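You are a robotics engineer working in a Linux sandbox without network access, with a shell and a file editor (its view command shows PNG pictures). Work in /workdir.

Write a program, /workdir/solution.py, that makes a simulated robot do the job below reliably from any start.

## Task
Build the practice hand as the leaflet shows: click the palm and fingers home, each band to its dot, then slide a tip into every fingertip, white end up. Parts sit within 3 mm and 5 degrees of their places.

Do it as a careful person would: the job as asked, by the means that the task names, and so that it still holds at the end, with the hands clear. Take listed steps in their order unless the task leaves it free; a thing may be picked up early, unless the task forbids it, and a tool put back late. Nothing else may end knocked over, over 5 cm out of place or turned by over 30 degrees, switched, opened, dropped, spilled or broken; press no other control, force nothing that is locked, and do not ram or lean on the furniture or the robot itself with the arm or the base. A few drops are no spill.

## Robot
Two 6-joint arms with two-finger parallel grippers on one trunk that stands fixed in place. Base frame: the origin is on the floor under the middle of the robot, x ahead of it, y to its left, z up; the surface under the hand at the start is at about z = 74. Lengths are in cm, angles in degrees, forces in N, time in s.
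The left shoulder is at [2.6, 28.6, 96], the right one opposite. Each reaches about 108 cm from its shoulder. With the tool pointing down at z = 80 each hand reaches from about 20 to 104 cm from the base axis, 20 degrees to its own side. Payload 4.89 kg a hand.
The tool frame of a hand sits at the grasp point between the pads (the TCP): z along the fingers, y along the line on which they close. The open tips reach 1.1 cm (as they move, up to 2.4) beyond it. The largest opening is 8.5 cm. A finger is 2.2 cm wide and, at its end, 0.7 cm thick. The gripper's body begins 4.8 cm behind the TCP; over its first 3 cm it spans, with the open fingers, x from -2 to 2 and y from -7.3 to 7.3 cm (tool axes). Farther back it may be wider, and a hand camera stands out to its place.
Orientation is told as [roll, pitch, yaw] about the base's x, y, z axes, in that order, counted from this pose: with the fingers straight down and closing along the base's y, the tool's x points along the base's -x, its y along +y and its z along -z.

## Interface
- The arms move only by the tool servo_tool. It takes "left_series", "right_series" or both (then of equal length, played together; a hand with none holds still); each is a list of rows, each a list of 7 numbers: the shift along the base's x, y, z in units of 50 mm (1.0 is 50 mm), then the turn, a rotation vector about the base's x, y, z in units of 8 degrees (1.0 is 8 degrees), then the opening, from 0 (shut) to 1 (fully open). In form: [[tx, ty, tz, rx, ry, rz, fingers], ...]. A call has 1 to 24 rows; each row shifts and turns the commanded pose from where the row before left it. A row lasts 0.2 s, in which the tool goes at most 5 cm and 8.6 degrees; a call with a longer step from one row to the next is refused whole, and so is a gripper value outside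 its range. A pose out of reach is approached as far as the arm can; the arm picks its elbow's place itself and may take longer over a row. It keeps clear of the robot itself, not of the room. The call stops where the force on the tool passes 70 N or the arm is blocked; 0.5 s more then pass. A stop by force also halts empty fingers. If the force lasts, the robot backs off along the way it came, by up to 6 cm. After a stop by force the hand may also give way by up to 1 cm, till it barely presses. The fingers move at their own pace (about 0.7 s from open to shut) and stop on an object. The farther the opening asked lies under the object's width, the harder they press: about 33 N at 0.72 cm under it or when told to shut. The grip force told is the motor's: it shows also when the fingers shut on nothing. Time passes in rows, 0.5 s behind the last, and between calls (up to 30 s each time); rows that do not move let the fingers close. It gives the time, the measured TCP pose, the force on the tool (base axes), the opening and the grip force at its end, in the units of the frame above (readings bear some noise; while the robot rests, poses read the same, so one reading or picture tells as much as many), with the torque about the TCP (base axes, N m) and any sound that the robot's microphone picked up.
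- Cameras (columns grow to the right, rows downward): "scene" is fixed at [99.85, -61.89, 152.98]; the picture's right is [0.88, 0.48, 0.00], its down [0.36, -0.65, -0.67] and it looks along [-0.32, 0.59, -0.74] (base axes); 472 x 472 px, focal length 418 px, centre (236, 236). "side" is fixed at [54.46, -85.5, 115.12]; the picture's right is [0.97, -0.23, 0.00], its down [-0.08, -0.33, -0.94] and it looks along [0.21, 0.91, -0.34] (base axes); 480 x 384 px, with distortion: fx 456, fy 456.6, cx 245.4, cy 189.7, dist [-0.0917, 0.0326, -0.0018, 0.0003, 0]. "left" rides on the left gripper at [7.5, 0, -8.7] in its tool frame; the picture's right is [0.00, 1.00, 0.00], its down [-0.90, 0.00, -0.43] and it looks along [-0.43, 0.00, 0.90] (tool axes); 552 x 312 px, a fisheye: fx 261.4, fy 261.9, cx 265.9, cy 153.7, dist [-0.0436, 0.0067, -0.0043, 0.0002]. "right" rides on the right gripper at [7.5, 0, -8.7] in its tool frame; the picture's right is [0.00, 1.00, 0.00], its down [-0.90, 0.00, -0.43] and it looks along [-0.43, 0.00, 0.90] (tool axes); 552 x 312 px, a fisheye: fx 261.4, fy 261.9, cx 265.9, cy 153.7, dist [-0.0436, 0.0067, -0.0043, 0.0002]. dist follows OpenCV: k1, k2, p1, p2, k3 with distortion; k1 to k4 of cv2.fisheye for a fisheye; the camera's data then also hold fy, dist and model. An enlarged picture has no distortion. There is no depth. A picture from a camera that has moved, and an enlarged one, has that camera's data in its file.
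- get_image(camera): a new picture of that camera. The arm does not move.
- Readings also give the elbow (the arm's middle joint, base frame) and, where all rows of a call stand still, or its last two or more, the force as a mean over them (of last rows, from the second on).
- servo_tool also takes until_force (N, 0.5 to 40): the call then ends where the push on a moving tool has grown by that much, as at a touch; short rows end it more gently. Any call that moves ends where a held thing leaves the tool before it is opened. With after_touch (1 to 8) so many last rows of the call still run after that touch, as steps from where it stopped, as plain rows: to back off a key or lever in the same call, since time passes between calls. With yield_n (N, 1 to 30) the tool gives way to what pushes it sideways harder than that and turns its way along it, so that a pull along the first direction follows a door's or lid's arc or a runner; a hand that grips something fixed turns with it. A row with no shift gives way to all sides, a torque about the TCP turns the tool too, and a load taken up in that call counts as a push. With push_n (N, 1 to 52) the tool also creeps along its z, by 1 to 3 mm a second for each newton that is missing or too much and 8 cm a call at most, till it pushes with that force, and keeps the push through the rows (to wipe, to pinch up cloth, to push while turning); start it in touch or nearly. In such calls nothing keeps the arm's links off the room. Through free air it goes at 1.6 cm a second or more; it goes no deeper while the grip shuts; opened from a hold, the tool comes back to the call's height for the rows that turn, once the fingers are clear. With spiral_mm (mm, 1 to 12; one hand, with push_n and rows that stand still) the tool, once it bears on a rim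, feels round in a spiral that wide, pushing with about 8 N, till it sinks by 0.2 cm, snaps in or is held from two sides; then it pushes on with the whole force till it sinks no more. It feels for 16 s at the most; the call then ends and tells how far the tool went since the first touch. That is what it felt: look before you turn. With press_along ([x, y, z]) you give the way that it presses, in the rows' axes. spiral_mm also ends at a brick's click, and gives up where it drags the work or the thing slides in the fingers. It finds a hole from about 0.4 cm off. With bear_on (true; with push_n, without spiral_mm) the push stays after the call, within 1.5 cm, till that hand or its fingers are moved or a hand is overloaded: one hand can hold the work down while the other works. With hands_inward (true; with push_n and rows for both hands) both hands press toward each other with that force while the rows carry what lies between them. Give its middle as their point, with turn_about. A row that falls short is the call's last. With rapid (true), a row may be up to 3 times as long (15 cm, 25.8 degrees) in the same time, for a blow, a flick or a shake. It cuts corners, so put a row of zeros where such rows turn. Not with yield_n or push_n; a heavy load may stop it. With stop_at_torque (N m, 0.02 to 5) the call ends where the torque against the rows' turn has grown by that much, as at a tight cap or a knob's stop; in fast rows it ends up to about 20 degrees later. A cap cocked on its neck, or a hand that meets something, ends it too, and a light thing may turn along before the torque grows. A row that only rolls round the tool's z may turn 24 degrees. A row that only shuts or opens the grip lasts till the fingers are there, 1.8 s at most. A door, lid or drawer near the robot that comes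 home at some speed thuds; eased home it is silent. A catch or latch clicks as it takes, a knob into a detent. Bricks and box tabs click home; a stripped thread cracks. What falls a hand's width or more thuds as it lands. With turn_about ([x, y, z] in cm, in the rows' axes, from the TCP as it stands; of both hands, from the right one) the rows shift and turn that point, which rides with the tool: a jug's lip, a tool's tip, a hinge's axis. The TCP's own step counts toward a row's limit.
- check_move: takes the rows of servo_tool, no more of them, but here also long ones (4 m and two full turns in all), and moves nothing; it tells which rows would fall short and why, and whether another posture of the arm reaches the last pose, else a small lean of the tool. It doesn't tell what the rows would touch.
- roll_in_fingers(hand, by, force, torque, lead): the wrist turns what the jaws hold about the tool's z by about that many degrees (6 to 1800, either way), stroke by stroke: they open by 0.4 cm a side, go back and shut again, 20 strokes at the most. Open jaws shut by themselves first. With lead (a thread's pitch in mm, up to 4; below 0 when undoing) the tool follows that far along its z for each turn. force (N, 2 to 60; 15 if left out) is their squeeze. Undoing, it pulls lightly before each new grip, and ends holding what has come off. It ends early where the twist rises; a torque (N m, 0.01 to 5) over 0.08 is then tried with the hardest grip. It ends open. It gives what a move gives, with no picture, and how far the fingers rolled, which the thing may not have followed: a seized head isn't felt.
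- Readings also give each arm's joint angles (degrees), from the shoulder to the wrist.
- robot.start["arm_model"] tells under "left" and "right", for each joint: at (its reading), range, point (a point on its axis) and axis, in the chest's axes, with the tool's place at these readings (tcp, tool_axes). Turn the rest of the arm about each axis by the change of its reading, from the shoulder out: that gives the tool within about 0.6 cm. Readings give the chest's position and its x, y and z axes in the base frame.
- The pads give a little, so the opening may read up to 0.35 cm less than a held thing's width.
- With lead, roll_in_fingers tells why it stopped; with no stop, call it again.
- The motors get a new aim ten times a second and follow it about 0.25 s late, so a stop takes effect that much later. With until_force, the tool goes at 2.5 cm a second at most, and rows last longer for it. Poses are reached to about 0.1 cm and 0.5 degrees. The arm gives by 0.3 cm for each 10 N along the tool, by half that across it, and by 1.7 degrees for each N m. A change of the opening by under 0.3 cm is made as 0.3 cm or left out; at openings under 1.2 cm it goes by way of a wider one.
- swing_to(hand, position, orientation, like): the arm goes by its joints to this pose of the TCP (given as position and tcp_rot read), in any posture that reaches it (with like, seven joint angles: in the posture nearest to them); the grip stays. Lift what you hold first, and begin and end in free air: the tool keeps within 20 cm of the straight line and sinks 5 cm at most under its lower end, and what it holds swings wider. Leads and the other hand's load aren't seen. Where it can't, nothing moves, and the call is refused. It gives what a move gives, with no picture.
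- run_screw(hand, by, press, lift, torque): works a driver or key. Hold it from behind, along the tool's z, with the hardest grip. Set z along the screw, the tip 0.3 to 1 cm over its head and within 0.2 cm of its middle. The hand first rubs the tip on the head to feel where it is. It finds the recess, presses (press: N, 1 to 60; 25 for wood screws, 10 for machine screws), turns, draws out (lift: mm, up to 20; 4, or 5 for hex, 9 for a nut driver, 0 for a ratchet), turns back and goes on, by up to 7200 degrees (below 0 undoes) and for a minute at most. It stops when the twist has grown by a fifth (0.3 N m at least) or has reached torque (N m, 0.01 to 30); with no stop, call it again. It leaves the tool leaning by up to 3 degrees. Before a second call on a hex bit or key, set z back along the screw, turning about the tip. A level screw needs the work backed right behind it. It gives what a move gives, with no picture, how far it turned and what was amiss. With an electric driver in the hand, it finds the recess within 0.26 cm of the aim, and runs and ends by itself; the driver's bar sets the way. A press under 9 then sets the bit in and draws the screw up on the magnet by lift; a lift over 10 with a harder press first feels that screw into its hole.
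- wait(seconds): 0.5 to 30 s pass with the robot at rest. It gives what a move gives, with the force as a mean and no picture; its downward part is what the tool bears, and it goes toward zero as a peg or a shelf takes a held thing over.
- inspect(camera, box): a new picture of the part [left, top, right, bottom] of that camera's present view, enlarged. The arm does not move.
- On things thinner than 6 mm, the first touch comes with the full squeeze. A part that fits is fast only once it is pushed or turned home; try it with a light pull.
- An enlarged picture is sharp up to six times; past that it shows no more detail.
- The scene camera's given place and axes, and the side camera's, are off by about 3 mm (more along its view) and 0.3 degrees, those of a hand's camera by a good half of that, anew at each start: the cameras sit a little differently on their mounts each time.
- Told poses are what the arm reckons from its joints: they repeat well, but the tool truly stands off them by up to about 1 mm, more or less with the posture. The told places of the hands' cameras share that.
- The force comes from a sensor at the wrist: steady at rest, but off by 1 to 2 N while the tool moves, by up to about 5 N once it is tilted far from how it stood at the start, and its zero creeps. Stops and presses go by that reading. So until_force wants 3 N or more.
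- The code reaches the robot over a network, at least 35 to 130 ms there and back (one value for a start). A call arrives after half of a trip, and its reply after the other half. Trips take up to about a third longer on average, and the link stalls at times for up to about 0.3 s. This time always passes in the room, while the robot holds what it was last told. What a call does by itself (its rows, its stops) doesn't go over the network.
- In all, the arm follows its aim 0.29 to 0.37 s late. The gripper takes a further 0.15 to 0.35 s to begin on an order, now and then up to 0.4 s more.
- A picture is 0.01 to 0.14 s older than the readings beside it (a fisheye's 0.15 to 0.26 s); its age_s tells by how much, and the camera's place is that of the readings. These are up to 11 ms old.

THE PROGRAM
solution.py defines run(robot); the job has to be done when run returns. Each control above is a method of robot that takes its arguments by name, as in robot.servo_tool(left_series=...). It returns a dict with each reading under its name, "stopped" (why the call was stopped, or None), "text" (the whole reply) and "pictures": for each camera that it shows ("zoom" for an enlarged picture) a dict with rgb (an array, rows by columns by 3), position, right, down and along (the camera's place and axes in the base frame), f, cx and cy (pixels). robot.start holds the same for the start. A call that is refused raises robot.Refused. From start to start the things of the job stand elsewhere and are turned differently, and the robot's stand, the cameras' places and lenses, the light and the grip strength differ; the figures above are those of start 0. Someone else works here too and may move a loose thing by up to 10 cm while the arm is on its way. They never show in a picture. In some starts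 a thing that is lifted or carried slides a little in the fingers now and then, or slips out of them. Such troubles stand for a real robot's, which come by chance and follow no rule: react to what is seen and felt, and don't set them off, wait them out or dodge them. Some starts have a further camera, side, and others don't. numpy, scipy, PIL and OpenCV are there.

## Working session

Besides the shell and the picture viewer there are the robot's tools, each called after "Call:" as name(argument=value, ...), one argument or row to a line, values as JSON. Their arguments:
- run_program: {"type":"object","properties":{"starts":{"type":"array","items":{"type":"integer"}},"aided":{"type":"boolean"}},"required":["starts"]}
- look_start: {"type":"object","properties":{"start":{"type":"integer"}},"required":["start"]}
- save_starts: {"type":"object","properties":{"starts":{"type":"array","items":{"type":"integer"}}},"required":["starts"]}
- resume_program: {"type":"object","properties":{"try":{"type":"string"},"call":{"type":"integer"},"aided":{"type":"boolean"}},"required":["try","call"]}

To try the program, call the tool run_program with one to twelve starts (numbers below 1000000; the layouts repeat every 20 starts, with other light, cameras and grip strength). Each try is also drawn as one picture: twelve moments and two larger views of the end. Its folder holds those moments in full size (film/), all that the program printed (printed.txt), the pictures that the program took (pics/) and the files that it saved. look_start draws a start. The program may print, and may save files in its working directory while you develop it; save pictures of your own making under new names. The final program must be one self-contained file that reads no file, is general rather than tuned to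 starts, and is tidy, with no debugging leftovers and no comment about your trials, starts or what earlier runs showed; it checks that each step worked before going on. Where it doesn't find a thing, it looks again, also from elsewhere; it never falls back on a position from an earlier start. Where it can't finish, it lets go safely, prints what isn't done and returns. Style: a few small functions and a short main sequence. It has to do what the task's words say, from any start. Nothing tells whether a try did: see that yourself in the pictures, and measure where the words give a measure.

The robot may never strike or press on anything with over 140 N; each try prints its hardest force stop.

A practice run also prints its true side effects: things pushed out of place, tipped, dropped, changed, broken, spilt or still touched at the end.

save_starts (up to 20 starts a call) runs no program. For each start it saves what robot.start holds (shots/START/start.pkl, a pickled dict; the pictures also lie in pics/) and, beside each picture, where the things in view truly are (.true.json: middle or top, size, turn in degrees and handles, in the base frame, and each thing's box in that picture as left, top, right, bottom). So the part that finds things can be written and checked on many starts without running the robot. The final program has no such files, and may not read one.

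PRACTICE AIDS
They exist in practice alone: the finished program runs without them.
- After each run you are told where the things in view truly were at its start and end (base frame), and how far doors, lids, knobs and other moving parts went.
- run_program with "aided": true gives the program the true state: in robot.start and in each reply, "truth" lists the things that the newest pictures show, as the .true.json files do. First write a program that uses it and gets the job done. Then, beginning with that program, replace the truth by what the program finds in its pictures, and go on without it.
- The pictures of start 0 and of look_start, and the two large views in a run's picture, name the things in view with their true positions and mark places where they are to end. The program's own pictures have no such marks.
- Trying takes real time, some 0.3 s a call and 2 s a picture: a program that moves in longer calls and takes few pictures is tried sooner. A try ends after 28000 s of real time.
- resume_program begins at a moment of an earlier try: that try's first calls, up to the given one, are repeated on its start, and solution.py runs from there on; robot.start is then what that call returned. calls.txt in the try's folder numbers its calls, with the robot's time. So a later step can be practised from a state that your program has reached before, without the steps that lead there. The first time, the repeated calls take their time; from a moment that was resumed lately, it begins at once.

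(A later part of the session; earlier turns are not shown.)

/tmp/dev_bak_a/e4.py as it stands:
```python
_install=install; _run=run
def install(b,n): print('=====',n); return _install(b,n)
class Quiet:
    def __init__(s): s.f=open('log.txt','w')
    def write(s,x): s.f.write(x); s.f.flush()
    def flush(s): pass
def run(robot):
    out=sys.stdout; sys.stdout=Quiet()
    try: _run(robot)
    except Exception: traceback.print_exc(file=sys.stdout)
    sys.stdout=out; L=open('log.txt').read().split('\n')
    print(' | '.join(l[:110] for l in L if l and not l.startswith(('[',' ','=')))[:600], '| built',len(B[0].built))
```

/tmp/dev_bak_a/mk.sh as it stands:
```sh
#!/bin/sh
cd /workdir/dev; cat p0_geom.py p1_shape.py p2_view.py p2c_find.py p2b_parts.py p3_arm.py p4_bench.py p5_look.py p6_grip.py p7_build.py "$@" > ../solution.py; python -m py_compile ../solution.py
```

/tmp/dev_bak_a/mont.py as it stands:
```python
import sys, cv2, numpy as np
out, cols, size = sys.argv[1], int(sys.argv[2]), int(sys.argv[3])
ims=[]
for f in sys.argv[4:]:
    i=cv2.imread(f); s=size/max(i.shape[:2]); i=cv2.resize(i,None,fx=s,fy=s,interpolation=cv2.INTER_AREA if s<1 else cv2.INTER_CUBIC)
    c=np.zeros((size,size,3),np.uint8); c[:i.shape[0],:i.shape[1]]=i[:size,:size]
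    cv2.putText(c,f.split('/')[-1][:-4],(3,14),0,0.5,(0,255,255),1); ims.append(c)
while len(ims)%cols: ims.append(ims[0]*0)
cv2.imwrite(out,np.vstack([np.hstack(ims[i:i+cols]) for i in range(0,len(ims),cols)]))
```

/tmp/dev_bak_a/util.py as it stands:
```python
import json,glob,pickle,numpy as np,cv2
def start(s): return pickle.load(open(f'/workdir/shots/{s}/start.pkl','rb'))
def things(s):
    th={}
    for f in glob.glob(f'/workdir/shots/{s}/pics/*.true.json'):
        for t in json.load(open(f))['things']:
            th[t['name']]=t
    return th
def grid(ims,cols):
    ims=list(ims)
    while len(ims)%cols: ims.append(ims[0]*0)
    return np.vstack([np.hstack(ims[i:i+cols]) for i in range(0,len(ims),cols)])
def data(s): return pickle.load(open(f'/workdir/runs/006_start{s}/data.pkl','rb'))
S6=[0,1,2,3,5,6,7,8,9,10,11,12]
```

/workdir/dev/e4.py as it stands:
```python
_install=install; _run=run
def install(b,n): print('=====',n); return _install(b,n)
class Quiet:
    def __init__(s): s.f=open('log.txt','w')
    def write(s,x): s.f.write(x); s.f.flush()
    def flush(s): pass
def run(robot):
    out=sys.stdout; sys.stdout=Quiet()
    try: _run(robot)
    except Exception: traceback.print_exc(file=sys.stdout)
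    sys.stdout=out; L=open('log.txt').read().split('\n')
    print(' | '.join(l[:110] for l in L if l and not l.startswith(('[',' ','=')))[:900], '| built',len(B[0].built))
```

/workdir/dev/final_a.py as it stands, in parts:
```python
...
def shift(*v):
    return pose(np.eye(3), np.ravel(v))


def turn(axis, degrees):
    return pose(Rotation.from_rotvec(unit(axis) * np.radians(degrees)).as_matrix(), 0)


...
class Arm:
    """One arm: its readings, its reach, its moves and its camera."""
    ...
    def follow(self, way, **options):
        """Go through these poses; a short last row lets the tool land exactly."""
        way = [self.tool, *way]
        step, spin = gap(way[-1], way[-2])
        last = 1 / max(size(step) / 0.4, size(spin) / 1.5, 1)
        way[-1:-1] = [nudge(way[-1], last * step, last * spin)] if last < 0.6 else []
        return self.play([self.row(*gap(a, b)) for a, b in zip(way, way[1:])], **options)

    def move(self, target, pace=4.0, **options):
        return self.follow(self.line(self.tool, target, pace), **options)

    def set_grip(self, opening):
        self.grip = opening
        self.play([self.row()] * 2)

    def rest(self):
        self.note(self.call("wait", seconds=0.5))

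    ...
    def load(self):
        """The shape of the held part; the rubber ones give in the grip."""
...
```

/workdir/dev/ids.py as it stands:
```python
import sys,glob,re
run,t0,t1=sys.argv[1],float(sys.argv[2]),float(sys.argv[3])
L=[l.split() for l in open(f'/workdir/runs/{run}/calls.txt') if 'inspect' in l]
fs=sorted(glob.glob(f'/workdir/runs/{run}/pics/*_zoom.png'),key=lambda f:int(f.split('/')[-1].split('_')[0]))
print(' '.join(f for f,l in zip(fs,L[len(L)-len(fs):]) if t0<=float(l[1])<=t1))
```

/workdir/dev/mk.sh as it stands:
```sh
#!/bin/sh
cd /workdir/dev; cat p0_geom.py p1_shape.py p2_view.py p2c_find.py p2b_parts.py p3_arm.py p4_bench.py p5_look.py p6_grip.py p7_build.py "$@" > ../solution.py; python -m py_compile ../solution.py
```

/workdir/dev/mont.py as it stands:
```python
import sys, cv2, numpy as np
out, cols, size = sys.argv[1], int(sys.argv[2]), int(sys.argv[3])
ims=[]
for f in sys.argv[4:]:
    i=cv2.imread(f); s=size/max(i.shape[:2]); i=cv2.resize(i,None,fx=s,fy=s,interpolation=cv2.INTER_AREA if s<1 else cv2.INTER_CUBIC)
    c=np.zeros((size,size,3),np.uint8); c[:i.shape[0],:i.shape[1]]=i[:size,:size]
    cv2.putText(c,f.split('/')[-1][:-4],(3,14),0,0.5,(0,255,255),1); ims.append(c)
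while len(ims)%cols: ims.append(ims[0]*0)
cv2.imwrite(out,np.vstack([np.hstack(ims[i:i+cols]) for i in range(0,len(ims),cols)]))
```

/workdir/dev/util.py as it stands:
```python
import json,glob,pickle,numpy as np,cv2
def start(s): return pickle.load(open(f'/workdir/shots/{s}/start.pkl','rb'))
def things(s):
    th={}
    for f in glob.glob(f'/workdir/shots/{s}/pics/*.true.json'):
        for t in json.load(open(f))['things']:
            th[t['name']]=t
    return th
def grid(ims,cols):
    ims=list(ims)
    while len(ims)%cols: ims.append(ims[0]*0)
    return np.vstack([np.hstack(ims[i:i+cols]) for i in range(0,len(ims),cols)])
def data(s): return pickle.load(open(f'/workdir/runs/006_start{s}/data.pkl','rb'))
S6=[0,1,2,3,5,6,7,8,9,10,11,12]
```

Call:
run_program(
  starts=[160,161,162,163,164,165,166,167,168,169],
)

```text
start 160: the program ran to its end; ended at 1429 s after 704 calls; force stops 0; side effects: none; picture: runs/036_start160/film.png
truly, at the start (base frame, cm): hand stand middle [78.3, -1.0, 77.1], turned -90.0 degrees; gold wrist cuff middle [80.9, 37.3, 75.9], turned -129.0 degrees; long french tip middle [79.6, -19.1, 77.0], turned -90.0 degrees; long french tip middle [79.6, -24.1, 77.0], turned -90.0 degrees; long french tip middle [79.7, -29.1, 77.0], turned -90.0 degrees; long french tip middle [79.7, -34.1, 77.0], turned -90.0 degrees; long french tip middle [79.5, -39.1, 77.0], turned -90.0 degrees; practice palm middle [83.4, 23.3, 76.5], turned -31.0 degrees; practice thumb middle [57.2, 30.7, 75.0], turned 13.0 degrees; index finger middle [67.8, 17.7, 79.4], turned -89.0 degrees; middle finger middle [67.7, 22.7, 79.8], turned -89.0 degrees; ring finger middle [67.4, 37.6, 79.5], turned -89.0 degrees; little finger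 middle [67.6, 27.7, 78.7], turned -89.0 degrees; left practice hand parts board middle [73.1, 27.8, 75.3], turned -89.0 degrees; right practice hand parts board middle [79.6, -29.1, 75.1], turned -90.0 degrees
truly, at the end (base frame, cm): hand stand middle [78.3, -1.0, 77.1], turned -90.0 degrees; gold wrist cuff middle [78.3, -1.0, 76.7], turned -90.0 degrees; long french tip middle [78.0, -2.1, 94.9], turned -89.0 degrees; long french tip middle [78.0, 0.1, 95.5], turned 90.0 degrees; long french tip middle [78.0, 2.3, 94.7], turned -90.0 degrees; long french tip middle [78.0, -4.3, 93.3], turned -90.0 degrees; long french tip middle [78.1, 4.8, 88.5], turned -90.0 degrees; practice palm middle [78.3, 0.3, 82.7], turned -90.0 degrees; practice thumb middle [78.3, 4.8, 85.2], turned -90.0 degrees; index finger middle [78.3, 2.3, 90.6], turned -91.0 degrees; middle finger middle [78.3, 0.1, 91.0], turned -90.0 degrees; ring finger middle [78.3, -2.1, 90.7], turned -90.0 degrees; little finger middle [78.3, -4.3, 89.9], turned -90.0 degrees; left practice hand parts board middle [73.2, 27.8, 75.3], turned -89.0 degrees
tip 3: it does not go in
tip 4: the right hand did not get to its place (stopped in row 11 (right hand): the held thing left the tool; the commanded pose is now the measured one)

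start 161: the program ran to its end; ended at 1118 s after 544 calls; force stops 0; side effects: none; picture: runs/036_start161/film.png
truly, at the start (base frame, cm): hand stand middle [73.3, 9.0, 77.1], turned -90.0 degrees; gold wrist cuff middle [81.3, 33.6, 75.5], turned -116.0 degrees; long french tip middle [72.4, -10.8, 77.0], turned -86.0 degrees; long french tip middle [72.7, -15.8, 77.0], turned -86.0 degrees; long french tip middle [73.2, -20.8, 77.0], turned -86.0 degrees; long french tip middle [73.5, -25.8, 77.0], turned -86.0 degrees; long french tip middle [73.7, -30.8, 77.0], turned -86.0 degrees; practice palm middle [79.9, 48.1, 76.3], turned 44.0 degrees; practice thumb middle [61.3, 54.3, 75.0], turned 157.0 degrees; index finger middle [63.8, 28.2, 79.4], turned -90.0 degrees; middle finger middle [63.8, 33.2, 79.8], turned -90.0 degrees; ring finger middle [63.8, 48.2, 79.5], turned -90.0 degrees; little finger middle [63.8, 38.2, 78.7], turned -90.0 degrees; left practice hand parts board middle [69.3, 38.2, 75.3], turned -90.0 degrees; right practice hand parts board middle [73.1, -20.8, 75.1], turned -86.0 degrees
truly, at the end (base frame, cm): hand stand middle [73.3, 9.0, 77.1], turned -90.0 degrees; gold wrist cuff middle [73.3, 9.0, 76.7], turned -90.0 degrees; long french tip middle [73.0, 10.1, 95.5], turned -90.0 degrees; long french tip middle [73.0, 7.9, 94.9], turned -89.0 degrees; long french tip middle [73.0, 12.3, 94.7], turned -90.0 degrees; long french tip middle [73.0, 5.7, 93.3], turned -90.0 degrees; long french tip middle [73.0, 14.8, 88.5], turned -90.0 degrees; practice palm middle [73.3, 10.3, 82.7], turned -90.0 degrees; practice thumb middle [73.3, 14.8, 85.2], turned -90.0 degrees; index finger middle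 [73.3, 12.3, 90.6], turned -91.0 degrees; middle finger middle [73.3, 10.1, 91.0], turned -90.0 degrees; ring finger middle [73.3, 7.9, 90.7], turned -90.0 degrees; little finger middle [73.3, 5.7, 89.9], turned -90.0 degrees; left practice hand parts board middle [69.3, 38.2, 75.3], turned -90.0 degrees

start 162: the program ran to its end; ended at 1215 s after 617 calls; force stops 0; side effects: none; picture: runs/036_start162/film.png
truly, at the start (base frame, cm): hand stand middle [58.3, 9.0, 77.1], turned -90.0 degrees; gold wrist cuff middle [56.6, 46.7, 75.9], turned -61.0 degrees; long french tip middle [53.1, -9.5, 77.0], turned -111.0 degrees; long french tip middle [51.3, -14.2, 77.0], turned -111.0 degrees; long french tip middle [49.7, -18.9, 77.0], turned -111.0 degrees; long french tip middle [47.9, -23.6, 77.0], turned -111.0 degrees; long french tip middle [46.0, -28.2, 77.0], turned -111.0 degrees; practice palm middle [64.5, 31.8, 76.5], turned 7.0 degrees; practice thumb middle [47.0, 39.2, 75.8], turned 92.0 degrees; index finger middle [50.7, 28.9, 79.4], turned -88.0 degrees; middle finger middle [50.5, 33.8, 79.8], turned -88.0 degrees; ring finger middle [49.9, 48.8, 79.5], turned -88.0 degrees; little finger middle [50.3, 38.8, 78.7], turned -88.0 degrees; left practice hand parts board middle [55.8, 39.0, 75.3], turned -88.0 degrees; right practice hand parts board middle [49.6, -18.9, 75.1], turned -111.0 degrees; practice hand leaflet middle [93.6, 19.7, 87.3], turned -101.0 degrees
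truly, at the end (base frame, cm): hand stand middle [58.3, 9.0, 77.1], turned -90.0 degrees; gold wrist cuff middle [58.3, 9.0, 76.7], turned -90.0 degrees; long french tip middle [58.0, 10.2, 95.5], turned -89.0 degrees; long french tip middle [58.0, 8.0, 94.9], turned -90.0 degrees; long french tip middle [58.0, 12.3, 94.7], turned -90.0 degrees; long french tip middle [58.0, 5.8, 93.3], turned -90.0 degrees; long french tip middle [58.0, 14.9, 88.5], turned -90.0 degrees; practice palm middle [58.3, 10.3, 82.7], turned -90.0 degrees; practice thumb middle [58.3, 14.8, 85.2], turned -90.0 degrees; index finger middle [58.3, 12.3, 90.6], turned -92.0 degrees; middle finger middle [58.3, 10.1, 91.0], turned -90.0 degrees; ring finger middle [58.3, 7.9, 90.7], turned -90.0 degrees; little finger middle [58.3, 5.7, 89.9], turned -90.0 degrees; left practice hand parts board middle [56.4, 39.1, 75.3], turned -89.0 degrees; right practice hand parts board middle [50.2, -19.1, 75.1], turned -112.0 degrees
tip 4: its board comes up with it

start 163: the program ran to its end; ended at 1186 s after 575 calls; force stops 0; side effects: none; picture: runs/036_start163/film.png
truly, at the start (base frame, cm): hand stand middle [73.3, 14.0, 77.1], turned -90.0 degrees; gold wrist cuff middle [89.8, 59.6, 75.1], turned -89.0 degrees; long french tip middle [66.3, -4.4, 77.0], turned -111.0 degrees; long french tip middle [64.6, -9.1, 77.0], turned -111.0 degrees; long french tip middle [62.9, -13.8, 77.0], turned -111.0 degrees; long french tip middle [61.1, -18.5, 77.0], turned -111.0 degrees; long french tip middle [59.2, -23.1, 77.0], turned -111.0 degrees; practice palm middle [72.2, 36.2, 79.7], turned -40.0 degrees; practice thumb middle [59.5, 55.7, 75.8], turned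 66.0 degrees; index finger middle [63.8, 33.2, 79.4], turned -90.0 degrees; middle finger middle [63.8, 38.2, 79.8], turned -90.0 degrees; ring finger middle [63.8, 53.2, 79.5], turned -90.0 degrees; little finger middle [63.8, 43.2, 78.7], turned -90.0 degrees; left practice hand parts board middle [69.3, 43.2, 75.3], turned -90.0 degrees; right practice hand parts board middle [62.8, -13.8, 75.1], turned -111.0 degrees
truly, at the end (base frame, cm): hand stand middle [74.2, 14.1, 77.1], turned -101.0 degrees; gold wrist cuff middle [74.2, 14.1, 76.7], turned -101.0 degrees; long french tip middle [66.3, -4.4, 77.0], turned -111.0 degrees; long french tip middle [64.6, -9.1, 77.0], turned -111.0 degrees; long french tip middle [62.9, -13.8, 77.0], turned -111.0 degrees; long french tip middle [61.1, -18.5, 77.0], turned -111.0 degrees; long french tip middle [59.2, -23.1, 77.0], turned -111.0 degrees; practice palm middle [74.5, 15.4, 82.7], turned -101.0 degrees; practice thumb middle [75.4, 19.8, 85.2], turned -101.0 degrees; index finger middle [74.9, 17.4, 90.6], turned -100.0 degrees; middle finger middle [62.5, 21.4, 85.6], turned -37.0 degrees; ring finger middle [51.4, 29.7, 80.1], turned -37.0 degrees; little finger middle [59.2, 23.8, 82.9], turned -37.0 degrees; left practice hand parts board middle [63.7, 27.2, 79.7], turned -37.0 degrees; right practice hand parts board middle [62.8, -13.8, 75.1], turned -111.0 degrees
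index: the palm is not where it was
index: it does not go in
middle: it is not to be seen
middle: the stand is not to be seen
middle: the stand is not to be seen
middle: the stand is not to be seen
middle: the stand is not to be seen
middle: the stand is not to be seen
middle: the stand is not to be seen
middle: the stand is not to be seen
middle: the stand is not to be seen
middle: the stand is not to be seen
middle: the stand is not to be seen
middle: the stand is not to be seen
middle: the stand is not to be seen
middle: the stand is not to be seen
middle: the stand is not to be seen
the middle could not be put in; not done: middle, ring, little, tip 1, tip 2, tip 3, tip 4, tip 5

start 164: the program ran to its end; ended at 1016 s after 530 calls; force stops 0; side effects: none; picture: runs/036_start164/film.png
truly, at the start (base frame, cm): hand stand middle [68.3, 4.0, 77.1], turned -90.0 degrees; gold wrist cuff middle [75.7, 47.0, 75.1], turned 161.0 degrees; long french tip middle [63.8, -14.7, 77.0], turned -72.0 degrees; long french tip middle [65.4, -19.5, 77.0], turned -72.0 degrees; long french tip middle [67.1, -24.2, 77.0], turned -72.0 degrees; long french tip middle [68.6, -29.0, 77.0], turned -72.0 degrees; long french tip middle [70.0, -33.8, 77.0], turned -72.0 degrees; practice palm middle [69.1, 30.7, 79.7], turned -14.0 degrees; practice thumb middle [50.7, 29.4, 75.3], turned -134.0 degrees; index finger middle [56.9, 22.6, 79.4], turned -95.0 degrees; middle finger middle [57.3, 27.6, 79.8], turned -95.0 degrees; ring finger middle [58.6, 42.5, 79.5], turned -95.0 degrees; little finger middle [57.7, 32.6, 78.7], turned -95.0 degrees; right practice hand parts board middle [67.0, -24.2, 75.1], turned -72.0 degrees; left practice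 hand parts board middle [63.2, 32.1, 75.3], turned -95.0 degrees; practice hand leaflet middle [101.9, 14.3, 87.3], turned -82.0 degrees
truly, at the end (base frame, cm): hand stand middle [68.3, 4.0, 77.1], turned -90.0 degrees; gold wrist cuff middle [68.3, 3.9, 76.7], turned -90.0 degrees; long french tip middle [68.0, 5.1, 95.5], turned -90.0 degrees; long french tip middle [68.0, 2.9, 94.9], turned -90.0 degrees; long french tip middle [68.0, 7.3, 94.7], turned -90.0 degrees; long french tip middle [68.0, 0.7, 93.3], turned -90.0 degrees; long french tip middle [68.0, 9.8, 88.5], turned -90.0 degrees; practice palm middle [68.3, 5.3, 82.7], turned -90.0 degrees; practice thumb middle [68.3, 9.8, 85.2], turned -90.0 degrees; index finger middle [68.3, 7.3, 90.6], turned -89.0 degrees; middle finger middle [68.3, 5.1, 91.0], turned -90.0 degrees; ring finger middle [68.3, 2.9, 90.7], turned -91.0 degrees; little finger middle [68.3, 0.7, 89.9], turned -90.0 degrees; left practice hand parts board middle [63.2, 32.1, 75.3], turned -95.0 degrees; right practice hand parts board middle [66.9, -24.3, 75.1], turned -72.0 degrees

start 165: the program ran to its end; ended at 1114 s after 545 calls; force stops 0; side effects: none; picture: runs/036_start165/film.png
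truly, at the start (base frame, cm): hand stand middle [78.3, 9.0, 77.1], turned -90.0 degrees; gold wrist cuff middle [81.9, 50.9, 75.9], turned -26.0 degrees; long french tip middle [72.0, -9.8, 77.0], turned -70.0 degrees; long french tip middle [73.7, -14.5, 77.0], turned -70.0 degrees; long french tip middle [75.6, -19.2, 77.0], turned -70.0 degrees; long french tip middle [77.3, -23.8, 77.0], turned -70.0 degrees; long french tip middle [78.9, -28.6, 77.0], turned -70.0 degrees; practice palm middle [75.8, 28.9, 76.5], turned -91.0 degrees; practice thumb middle [58.2, 32.8, 75.0], turned 28.0 degrees; index finger middle [68.8, 28.2, 79.4], turned -90.0 degrees; middle finger middle [68.8, 33.2, 79.8], turned -90.0 degrees; ring finger middle [68.8, 48.2, 79.5], turned -90.0 degrees; little finger middle [68.8, 38.2, 78.7], turned -90.0 degrees; left practice hand parts board middle [74.3, 38.2, 75.3], turned -90.0 degrees; right practice hand parts board middle [75.5, -19.2, 75.1], turned -70.0 degrees
truly, at the end (base frame, cm): hand stand middle [78.3, 9.0, 77.1], turned -90.0 degrees; gold wrist cuff middle [78.3, 9.0, 76.7], turned -90.0 degrees; long french tip middle [78.0, 10.1, 95.5], turned -89.0 degrees; long french tip middle [78.0, 7.9, 94.9], turned -90.0 degrees; long french tip middle [78.0, 12.3, 94.7], turned -89.0 degrees; long french tip middle [78.0, 14.8, 88.5], turned -90.0 degrees; long french tip middle [78.0, 5.7, 93.3], turned -90.0 degrees; practice palm middle [78.3, 10.3, 82.7], turned -90.0 degrees; practice thumb middle [78.3, 14.8, 85.2], turned -90.0 degrees; index finger middle [78.3, 12.3, 90.6], turned -90.0 degrees; middle finger middle [78.3, 10.1, 91.0], turned -90.0 degrees; ring finger middle [78.3, 7.9, 90.7], turned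 -90.0 degrees; little finger middle [78.3, 5.7, 89.9], turned -90.0 degrees; left practice hand parts board middle [74.3, 38.2, 75.3], turned -90.0 degrees

start 166: the program ran to its end; ended at 1077 s after 545 calls; force stops 0; side effects: none; picture: runs/036_start166/film.png
truly, at the start (base frame, cm): hand stand middle [68.3, -1.0, 77.1], turned -90.0 degrees; gold wrist cuff middle [69.6, 40.3, 75.9], turned 39.0 degrees; long french tip middle [56.5, -18.3, 77.0], turned -81.0 degrees; long french tip middle [57.3, -23.3, 77.0], turned -81.0 degrees; long french tip middle [58.2, -28.2, 77.0], turned -81.0 degrees; long french tip middle [58.9, -33.1, 77.0], turned -81.0 degrees; long french tip middle [59.6, -38.1, 77.0], turned -81.0 degrees; practice palm middle [74.1, 23.1, 76.5], turned 39.0 degrees; practice thumb middle [52.6, 36.2, 75.0], turned -122.0 degrees; index finger middle [58.7, 18.8, 79.4], turned -92.0 degrees; middle finger middle [58.9, 23.8, 79.8], turned -92.0 degrees; ring finger middle [59.4, 38.8, 79.5], turned -92.0 degrees; little finger middle [59.1, 28.8, 78.7], turned -92.0 degrees; left practice hand parts board middle [64.6, 28.6, 75.3], turned -92.0 degrees; right practice hand parts board middle [58.1, -28.2, 75.1], turned -81.0 degrees; practice hand leaflet middle [101.6, 6.4, 87.3], turned -105.0 degrees
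truly, at the end (base frame, cm): hand stand middle [68.3, -1.0, 77.1], turned -90.0 degrees; gold wrist cuff middle [68.3, -1.0, 76.7], turned -90.0 degrees; long french tip middle [68.0, 0.1, 95.5], turned -90.0 degrees; long french tip middle [68.0, -2.1, 94.9], turned -90.0 degrees; long french tip middle [68.0, 2.3, 94.7], turned -90.0 degrees; long french tip middle [68.0, -4.3, 93.3], turned -90.0 degrees; long french tip middle [68.0, 4.8, 88.5], turned -89.0 degrees; practice palm middle [68.3, 0.3, 82.7], turned -90.0 degrees; practice thumb middle [68.3, 4.8, 85.2], turned -90.0 degrees; index finger middle [68.3, 2.3, 90.6], turned -90.0 degrees; middle finger middle [68.3, 0.1, 91.0], turned -91.0 degrees; ring finger middle [68.3, -2.1, 90.7], turned -91.0 degrees; little finger middle [68.3, -4.3, 89.9], turned -90.0 degrees; right practice hand parts board middle [57.8, -28.2, 75.1], turned -81.0 degrees; left practice hand parts board middle [64.5, 28.7, 75.3], turned -92.0 degrees

start 167: the program ran to its end; ended at 1168 s after 585 calls; force stops 0; side effects: none; picture: runs/036_start167/film.png
truly, at the start (base frame, cm): hand stand middle [73.3, 9.0, 77.1], turned -90.0 degrees; gold wrist cuff middle [77.7, 43.9, 75.9], turned 99.0 degrees; long french tip middle [64.1, -8.8, 77.0], turned -91.0 degrees; long french tip middle [64.0, -13.8, 77.0], turned -91.0 degrees; long french tip middle [64.1, -18.8, 77.0], turned -91.0 degrees; long french tip middle [64.0, -23.8, 77.0], turned -91.0 degrees; long french tip middle [63.8, -28.8, 77.0], turned -91.0 degrees; practice palm middle [79.6, 28.9, 76.4], turned -20.0 degrees; practice thumb middle [65.2, 54.6, 75.0], turned -38.0 degrees; index finger middle [63.7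, 28.8, 79.4], turned -91.0 degrees; middle finger middle [63.9, 33.8, 79.8], turned -91.0 degrees; ring finger middle [64.2, 48.8, 79.5], turned -91.0 degrees; little finger middle [64.0, 38.8, 78.7], turned -91.0 degrees; right practice hand parts board middle [64.0, -18.8, 75.1], turned -91.0 degrees; left practice hand parts board middle [69.5, 38.7, 75.3], turned -91.0 degrees
truly, at the end (base frame, cm): hand stand middle [73.3, 9.0, 77.1], turned -90.0 degrees; gold wrist cuff middle [73.3, 9.0, 76.7], turned -90.0 degrees; long french tip middle [73.0, 10.1, 95.5], turned -89.0 degrees; long french tip middle [73.0, 7.9, 94.9], turned -89.0 degrees; long french tip middle [73.0, 12.3, 94.7], turned -89.0 degrees; long french tip middle [73.0, 5.7, 93.3], turned -89.0 degrees; long french tip middle [73.0, 14.8, 88.5], turned -90.0 degrees; practice palm middle [73.3, 10.3, 82.7], turned -90.0 degrees; practice thumb middle [73.3, 14.8, 85.2], turned -90.0 degrees; index finger middle [73.3, 12.3, 90.6], turned -90.0 degrees; middle finger middle [73.3, 10.1, 91.0], turned -90.0 degrees; ring finger middle [73.3, 7.9, 90.7], turned -91.0 degrees; little finger middle [73.3, 5.7, 89.9], turned -90.0 degrees; left practice hand parts board middle [69.4, 38.7, 75.3], turned -91.0 degrees; right practice hand parts board middle [63.5, -18.8, 75.1], turned -91.0 degrees
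tip 4: its board comes up with it

start 168: the program ran to its end; ended at 1284 s after 661 calls; force stops 0; side effects: none; picture: runs/036_start168/film.png
truly, at the start (base frame, cm): hand stand middle [73.3, -1.0, 77.1], turned -90.0 degrees; gold wrist cuff middle [80.0, 43.6, 75.1], turned 171.0 degrees; long french tip middle [73.8, -20.6, 77.0], turned -111.0 degrees; long french tip middle [72.0, -25.3, 77.0], turned -111.0 degrees; long french tip middle [70.4, -30.0, 77.0], turned -111.0 degrees; long french tip middle [68.6, -34.7, 77.0], turned -111.0 degrees; long french tip middle [66.7, -39.3, 77.0], turned -111.0 degrees; practice palm middle [80.0, 21.2, 76.4], turned 122.0 degrees; practice thumb middle [57.1, 14.7, 75.0], turned 58.0 degrees; index finger middle [63.8, 18.2, 79.4], turned -90.0 degrees; middle finger middle [63.8, 23.2, 79.8], turned -90.0 degrees; ring finger middle [63.8, 38.2, 79.5], turned -90.0 degrees; little finger middle [63.8, 28.2, 78.7], turned -90.0 degrees; left practice hand parts board middle [69.3, 28.2, 75.3], turned -90.0 degrees; right practice hand parts board middle [70.3, -30.0, 75.1], turned -111.0 degrees
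truly, at the end (base frame, cm): hand stand middle [73.3, -1.0, 77.1], turned -90.0 degrees; gold wrist cuff middle [73.3, -1.0, 76.7], turned -90.0 degrees; long french tip middle [73.0, 0.1, 95.5], turned -89.0 degrees; long french tip middle [73.0, -2.1, 94.9], turned -90.0 degrees; long french tip middle [73.0, 2.3, 94.7], turned -89.0 degrees; long french tip middle [73.0, -4.3, 93.3], turned -89.0 degrees; long french tip middle [73.0, 4.8, 88.5], turned -90.0 degrees; practice palm middle [73.3, 0.2, 82.7], turned -90.0 degrees; practice thumb middle [73.3, 4.8, 85.2], turned -90.0 degrees; index finger middle [73.3, 2.3, 90.6], turned -90.0 degrees; middle finger middle [73.3, 0.1, 91.0], turned -89.0 degrees; ring finger middle [73.3, -2.1, 90.7], turned -90.0 degrees; little finger middle [73.3, -4.3, 89.9], turned -90.0 degrees; right practice hand parts board middle [70.4, -30.0, 75.1], turned -111.0 degrees; left practice hand parts board middle [71.5, 19.0, 75.3], turned -86.0 degrees
ring: it does not sit in the jaws as it should
ring: it does not sit in the jaws as it should
ring: it does not sit in the jaws as it should

start 169: the program ran to its end; ended at 1868 s after 857 calls; force stops 0; side effects: none; picture: runs/036_start169/film.png
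truly, at the start (base frame, cm): hand stand middle [73.3, 4.0, 77.1], turned -90.0 degrees; gold wrist cuff middle [77.9, 33.9, 75.9], turned 36.0 degrees; long french tip middle [68.5, -16.2, 77.0], turned -91.0 degrees; long french tip middle [68.4, -21.2, 77.0], turned -91.0 degrees; long french tip middle [68.5, -26.2, 77.0], turned -91.0 degrees; long french tip middle [68.4, -31.2, 77.0], turned -91.0 degrees; long french tip middle [68.2, -36.2, 77.0], turned -91.0 degrees; practice palm middle [75.4, 23.7, 76.5], turned 16.0 degrees; practice thumb middle [59.8, 37.4, 75.8], turned 97.0 degrees; index finger middle [63.5, 23.2, 79.4], turned -87.0 degrees; middle finger middle [63.3, 28.2, 79.8], turned -87.0 degrees; ring finger middle [62.7, 43.2, 79.5], turned -87.0 degrees; little finger middle [63.1, 33.2, 78.7], turned -87.0 degrees; right practice hand parts board middle [68.4, -26.2, 75.1], turned -91.0 degrees; left practice hand parts board middle [68.6, 33.4, 75.3], turned -87.0 degrees
truly, at the end (base frame, cm): hand stand middle [73.3, 4.0, 77.1], turned -90.0 degrees; gold wrist cuff middle [73.3, 4.0, 76.7], turned -90.0 degrees; long french tip middle [73.1, 0.7, 93.3], turned -90.0 degrees; long french tip middle [73.0, 7.4, 94.7], turned -89.0 degrees; long french tip middle [73.0, 5.1, 95.5], turned -90.0 degrees; long french tip middle [73.0, 3.0, 94.9], turned 90.0 degrees; long french tip middle [73.0, 9.8, 88.5], turned -90.0 degrees; practice palm middle [73.3, 5.3, 82.7], turned -90.0 degrees; practice thumb middle [73.3, 9.8, 85.2], turned -90.0 degrees; index finger middle [73.3, 7.3, 90.6], turned -90.0 degrees; middle finger middle [73.3, 5.1, 91.0], turned -92.0 degrees; ring finger middle [73.3, 2.9, 90.7], turned -92.0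 degrees; little finger middle [73.3, 0.7, 89.9], turned -90.0 degrees; left practice hand parts board middle [69.0, 33.5, 75.3], turned -88.0 degrees; right practice hand parts board middle [68.4, -26.2, 75.1], turned -91.0 degrees
tip 4: the right hand did not get to its place (stopped in row 18 (right hand): the held thing left the tool; the commanded pose is now the measured one)
tip 1: the right hand did not get to its place (stopped in row 20 (right hand): the held thing left the tool; the commanded pose is now the measured one)
tip 5: no grip fits on it, and there is no room to shove it
tip 5: no grip fits on it, and there is no room to shove it
tip 3: it has slipped out
```

```bash
cd /workdir/runs; cat 036_start163/printed.txt | head -5; ls 036_start163/film | head -20; grep -n "" 036_start163/calls.txt | sed -n '1,3p'; ls 036_start163/pics | wc -l; head -c 600 036_start163/pics/$(ls 036_start163/pics | grep json | tail -1)
```

```text
index: the palm is not where it was
index: it does not go in
middle: it is not to be seen
middle: the stand is not to be seen
middle: the stand is not to be seen
00_0s.png
01_40s.png
02_89s.png
03_120s.png
04_180s.png
05_257s.png
06_384s.png
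07_539s.png
08_747s.png
09_881s.png
10_1032s.png
11_1186s.png
1:1 2.7 s servo_tool
2:2 5.5 s servo_tool
3:3 6.6 s wait
338
{"position": [68.39, 36.37, 107.67], "right": [0.966, 0.2584, 0.0017], "down": [0.1757, -0.6618, 0.7287], "along": [0.1895, -0.7036, -0.6848], "f": 517.1, "cx": 277.1, "cy": 405.6, "age_s": 0.255}
```

View /workdir/runs/036_start163/film.png

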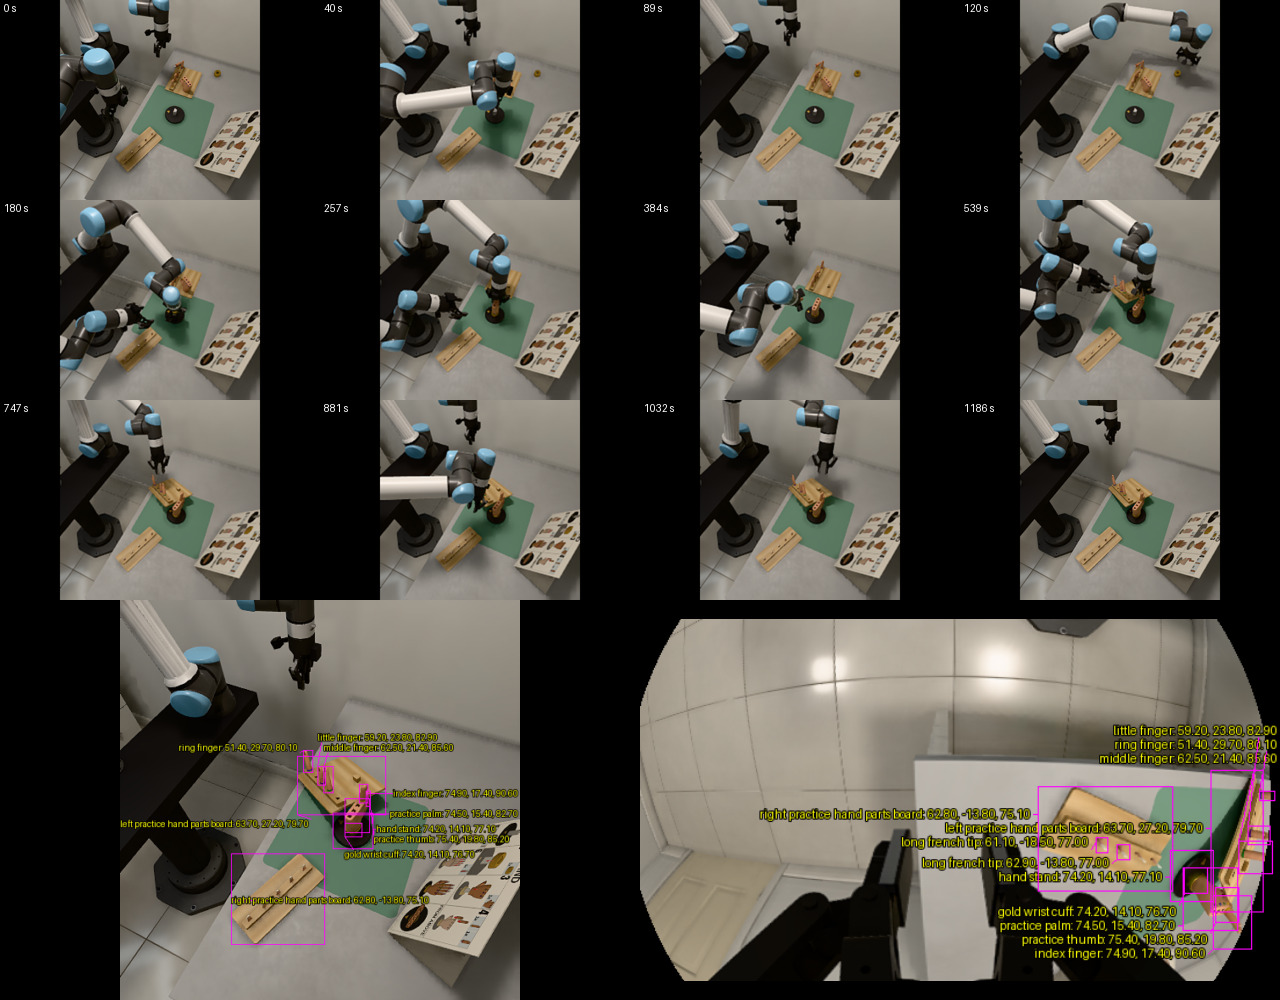

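```bash
cd /workdir/dev && awk '$2>425 && $2<545 {printf "%s:%s:%s ", $1,$2,substr($4,1,4)}' ../runs/036_start163/calls.txt; echo; python ids.py 036_start163 400 545 | sed 's#/workdir/runs/036_start163/pics/##g'; python mont.py /workdir/v/a.jpg 5 300 $(python ids.py 036_start163 440 545)
```

```text
197:425.2:insp 198:431.1:serv 199:432.5:serv 200:435.3:serv 201:436.4:wait 202:436.5:insp 203:440.3:serv 204:441.5:wait 205:441.6:insp 206:448.4:serv 207:450.4:serv 208:451.5:wait 209:451.6:insp 210:453.0:serv 211:456.2:serv 212:457.7:serv 213:459.9:serv 214:461.0:wait 215:461.1:insp 216:463.8:serv 217:467.4:serv 218:468.5:wait 219:469.6:wait 220:469.7:insp 221:469.9:insp 222:471.1:wait 223:474.7:serv 224:480.4:serv 225:481.9:serv 226:485.7:serv 227:486.8:wait 228:487.0:insp 229:490.4:serv 230:491.5:wait 231:491.6:insp 232:495.5:serv 233:501.2:serv 234:502.1:serv 235:505.7:serv 236:506.9:wait 237:508.0:wait 238:508.1:insp 239:508.2:insp 240:510.9:serv 241:515.8:serv 242:517.0:wait 243:517.1:insp 244:517.2:insp 245:524.3:serv 246:526.1:serv 247:528.5:serv 248:529.8:serv 249:530.8:serv 250:531.9:wait 251:532.0:insp 252:532.1:insp 253:539.3:serv 254:544.9:serv 
217_zoom.png 218_zoom.png 223_zoom.png 224_zoom.png 231_zoom.png 232_zoom.png 238_zoom.png 241_zoom.png 245_zoom.png 252_zoom.png 257_zoom.png 258_zoom.png 266_zoom.png 269_zoom.png 277_zoom.png 278_zoom.png 282_zoom.png 283_zoom.png 290_zoom.png 291_zoom.png
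```

View /workdir/v/a.jpg

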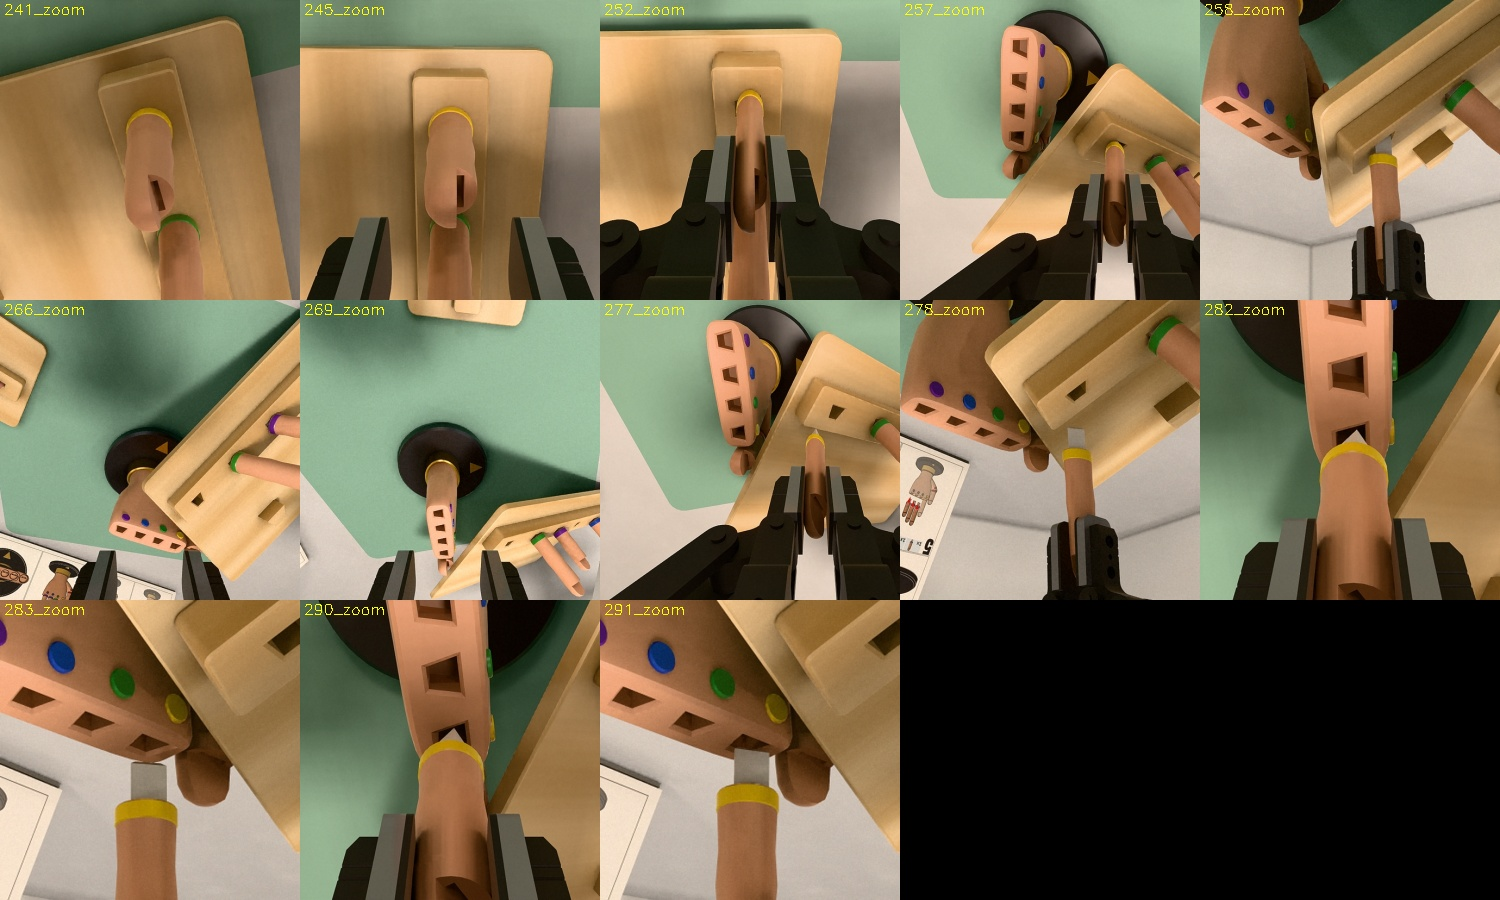

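```bash
cd /workdir/dev && python ids.py 036_start168 0 2000 | wc -w; python - <<'E'
import glob,json
L=[l.split() for l in open('/workdir/runs/036_start168/calls.txt')]
fs=sorted(glob.glob('/workdir/runs/036_start168/pics/*_zoom.json'),key=lambda f:int(f.split('/')[-1].split('_')[0]))
I=[l for l in L if 'inspect' in l]
for f,l in zip(fs,I):
    p=json.load(open(f))['position']
    if 480<float(l[1])<800 and p[1]>28: print(l[0],l[1],f[-13:-10],[round(x) for x in p],end=' | ')
E
```

```text
178
294 574.5 337 [45, 38, 99] | 301 588.8 344 [64, 30, 97] | 307 597.8 350 [64, 30, 96] | 
```

```bash
cd /workdir/dev && awk '$1>=290 && $1<=320 {printf "%s:%s:%s ", $1,$2,substr($4,1,4)}' ../runs/036_start168/calls.txt; python mont.py /workdir/v/a.jpg 5 280 $(python ids.py 036_start168 574 690 | tr ' ' '\n' | head -10)
```

```text
290:566.6:serv 291:572.2:serv 292:573.4:serv 293:574.5:wait 294:574.5:insp 295:578.2:serv 296:579.3:wait 297:579.4:insp 298:585.8:serv 299:587.6:serv 300:588.7:wait 301:588.8:insp 302:590.0:serv 303:593.1:serv 304:594.7:serv 305:596.7:serv 306:597.8:wait 307:597.8:insp 308:603.2:serv 309:606.5:serv 310:607.6:wait 311:608.6:wait 312:608.7:insp 313:608.8:insp 314:611.1:wait 315:614.3:serv 316:619.9:serv 317:621.5:serv 318:624.6:serv 319:625.6:wait 320:625.7:insp 
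```

View /workdir/v/a.jpg

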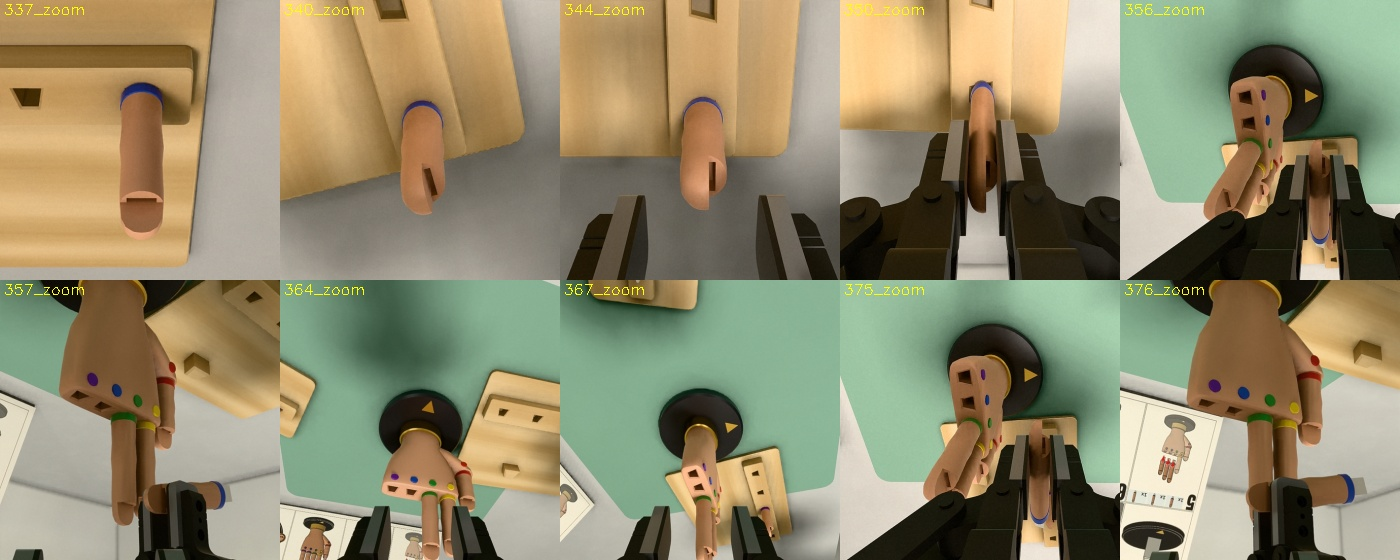

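```bash
cd /workdir/dev && cat mkres.py; grep -n "def start" -A6 util.py; ls ../shots | head -30 | tr '\n' ' '; sed -n '209,213p' ../runs/036_start163/calls.txt | cut -c1-300
```

```text
"""mkres.py RUN STATE body.py : dev build that restores a saved Bench and runs body's main(bench)"""
import sys,base64,pickle,subprocess,glob
run,n,body=sys.argv[1:4]
f=sorted(glob.glob(f'/workdir/runs/{run}/state*.pkl'))[-1] if n=='last' else f'/workdir/runs/{run}/state{int(n):03d}.pkl'
open('/tmp/res.py','w').write(f'''
import base64
STATE=pickle.loads(base64.b64decode({base64.b64encode(open(f,'rb').read())!r}))
def _run(robot):
    b=Bench.__new__(Bench); B.append(b); b.places,b.built,b.depth=STATE['places'],STATE['built'],STATE.get('depth',18.)
    for side in ('left','right'):
        a=Arm.__new__(Arm); a.__dict__.update(STATE['arms'][side]); a.robot=robot; setattr(b,side,a)
        a.lens=robot.get_image(camera=side)['pictures'][side]; a.rest()
    main(b)
''')
subprocess.run(['./mk.sh','dbg.py','e4.py','/tmp/res.py',body]); print(f)
2:def start(s): return pickle.load(open(f'/workdir/shots/{s}/start.pkl','rb'))
3-def things(s):
4-    th={}
5-    for f in glob.glob(f'/workdir/shots/{s}/pics/*.true.json'):
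6-        for t in json.load(open(f))['things']:
7-            th[t['name']]=t
8-    return th
0 1 10 11 12 13 14 15 16 17 18 19 2 3 4 5 6 7 8 9 209 451.6 s inspect
210 453.0 s servo_tool
211 456.2 s servo_tool
212 457.7 s servo_tool
213 459.9 s servo_tool
```

Call:
save_starts(
  starts=[163,168],
)

```text
shots/163: start.pkl, pics/000_scene.true.json, pics/000_right.true.json, pics/000_left.true.json, pics/000_side.true.json
shots/168: start.pkl, pics/000_scene.true.json, pics/000_right.true.json, pics/000_left.true.json, pics/000_side.true.json
```

```bash
cd /workdir/dev && cat > j1.py <<'E'

# ---- experiment
import pickle, base64
np.set_printoptions(precision=2, suppress=True, linewidth=170)
def mkarm(robot, side):
    s = pickle.loads(base64.b64decode(START)); s['pictures']={k:dict(v,rgb=np.zeros((312,552,3),np.uint8)) for k,v in s['pictures'].items()}
    class R: start = s
    a = Arm(R, side); a.robot = robot; a.rest(); a.grip = a.opening; return a
def truth(arm, name):
    r = arm.robot.inspect(camera='scene', box=[100,100,300,300])
    return np.array(next(t for t in r['truth'] if name in t['name'])['middle'])
def lift(arm, kind, H):
    T = arm.tool; y = T[:3,1]; x=T[:3,0]
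    if kind in ('plain','gentle'): arm.move(shift(0,0,H)@T, 0.7)
    if kind=='slow': arm.move(shift(0,0,H)@T, 0.08)
    if kind=='wiggle': arm.follow([shift(y*0.12*(-1)**(k//2)+Z*H*k/16)@T for k in range(16)]+[shift(0,0,H)@T])
    if kind=='circle': arm.follow([shift(0.12*(y*np.cos(k*1.05)+x*np.sin(k*1.05))+Z*H*k/22)@T for k in range(22)]+[shift(0,0,H)@T])
    if kind=='twist': arm.follow([shift(Z*H*k/16)@T@turn(Z,3*(-1)**(k//2)) for k in range(16)]+[shift(0,0,H)@T])
def run(robot):
    arm = mkarm(robot,'left'); T0 = arm.tool; wide = arm.opening; b0 = truth(arm,'left practice'); f0=truth(arm,NAME); print(b0, f0, T0[:3,3], wide)
    for kind in KINDS:
        out=[]
        for off,tilt in CASES:
            f=truth(arm,NAME); d=(f-f0)*[1,1,0]
            if abs(f[2]-f0[2])>0.3: print('lost',out); return
            T = shift(d)@T0@shift(0,0,0.5)@turn(X,tilt)@shift(0,off,-0.5); arm.move(T,0.5)
            arm.set_grip(1.4 if kind=='gentle' else 0); arm.rest(); F0=arm.force; Tg=arm.tool
            lift(arm,kind,1.0); arm.rest(); F1=arm.force; b=truth(arm,'left practice')
            out.append(f'{b[2]-b0[2]:.2f}({(F1-F0)[2]:.1f})')
            arm.move(Tg,0.2); arm.set_grip(wide)
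        print(kind,*out)
E
cat > mkj.py <<'E'
import sys,base64,pickle,subprocess
s=pickle.load(open(f'/workdir/shots/{sys.argv[1]}/start.pkl','rb'))
s['pictures']={k:dict(v,rgb=None) for k,v in s['pictures'].items()}
open('/tmp/j.py','w').write(f'\nSTART={base64.b64encode(pickle.dumps(s))!r}\n'+sys.argv[3]+'\n')
subprocess.run(['./mk.sh',sys.argv[2],'/tmp/j.py'])
E
python mkj.py 163 j1.py "NAME='index'; KINDS=['plain','gentle','slow','wiggle','circle','twist']; CASES=[(0,0),(.15,0),(-.15,0),(0,2),(0,-2),(.1,1),(-.1,-1),(0,0)]"
```

```text
(no output)
```

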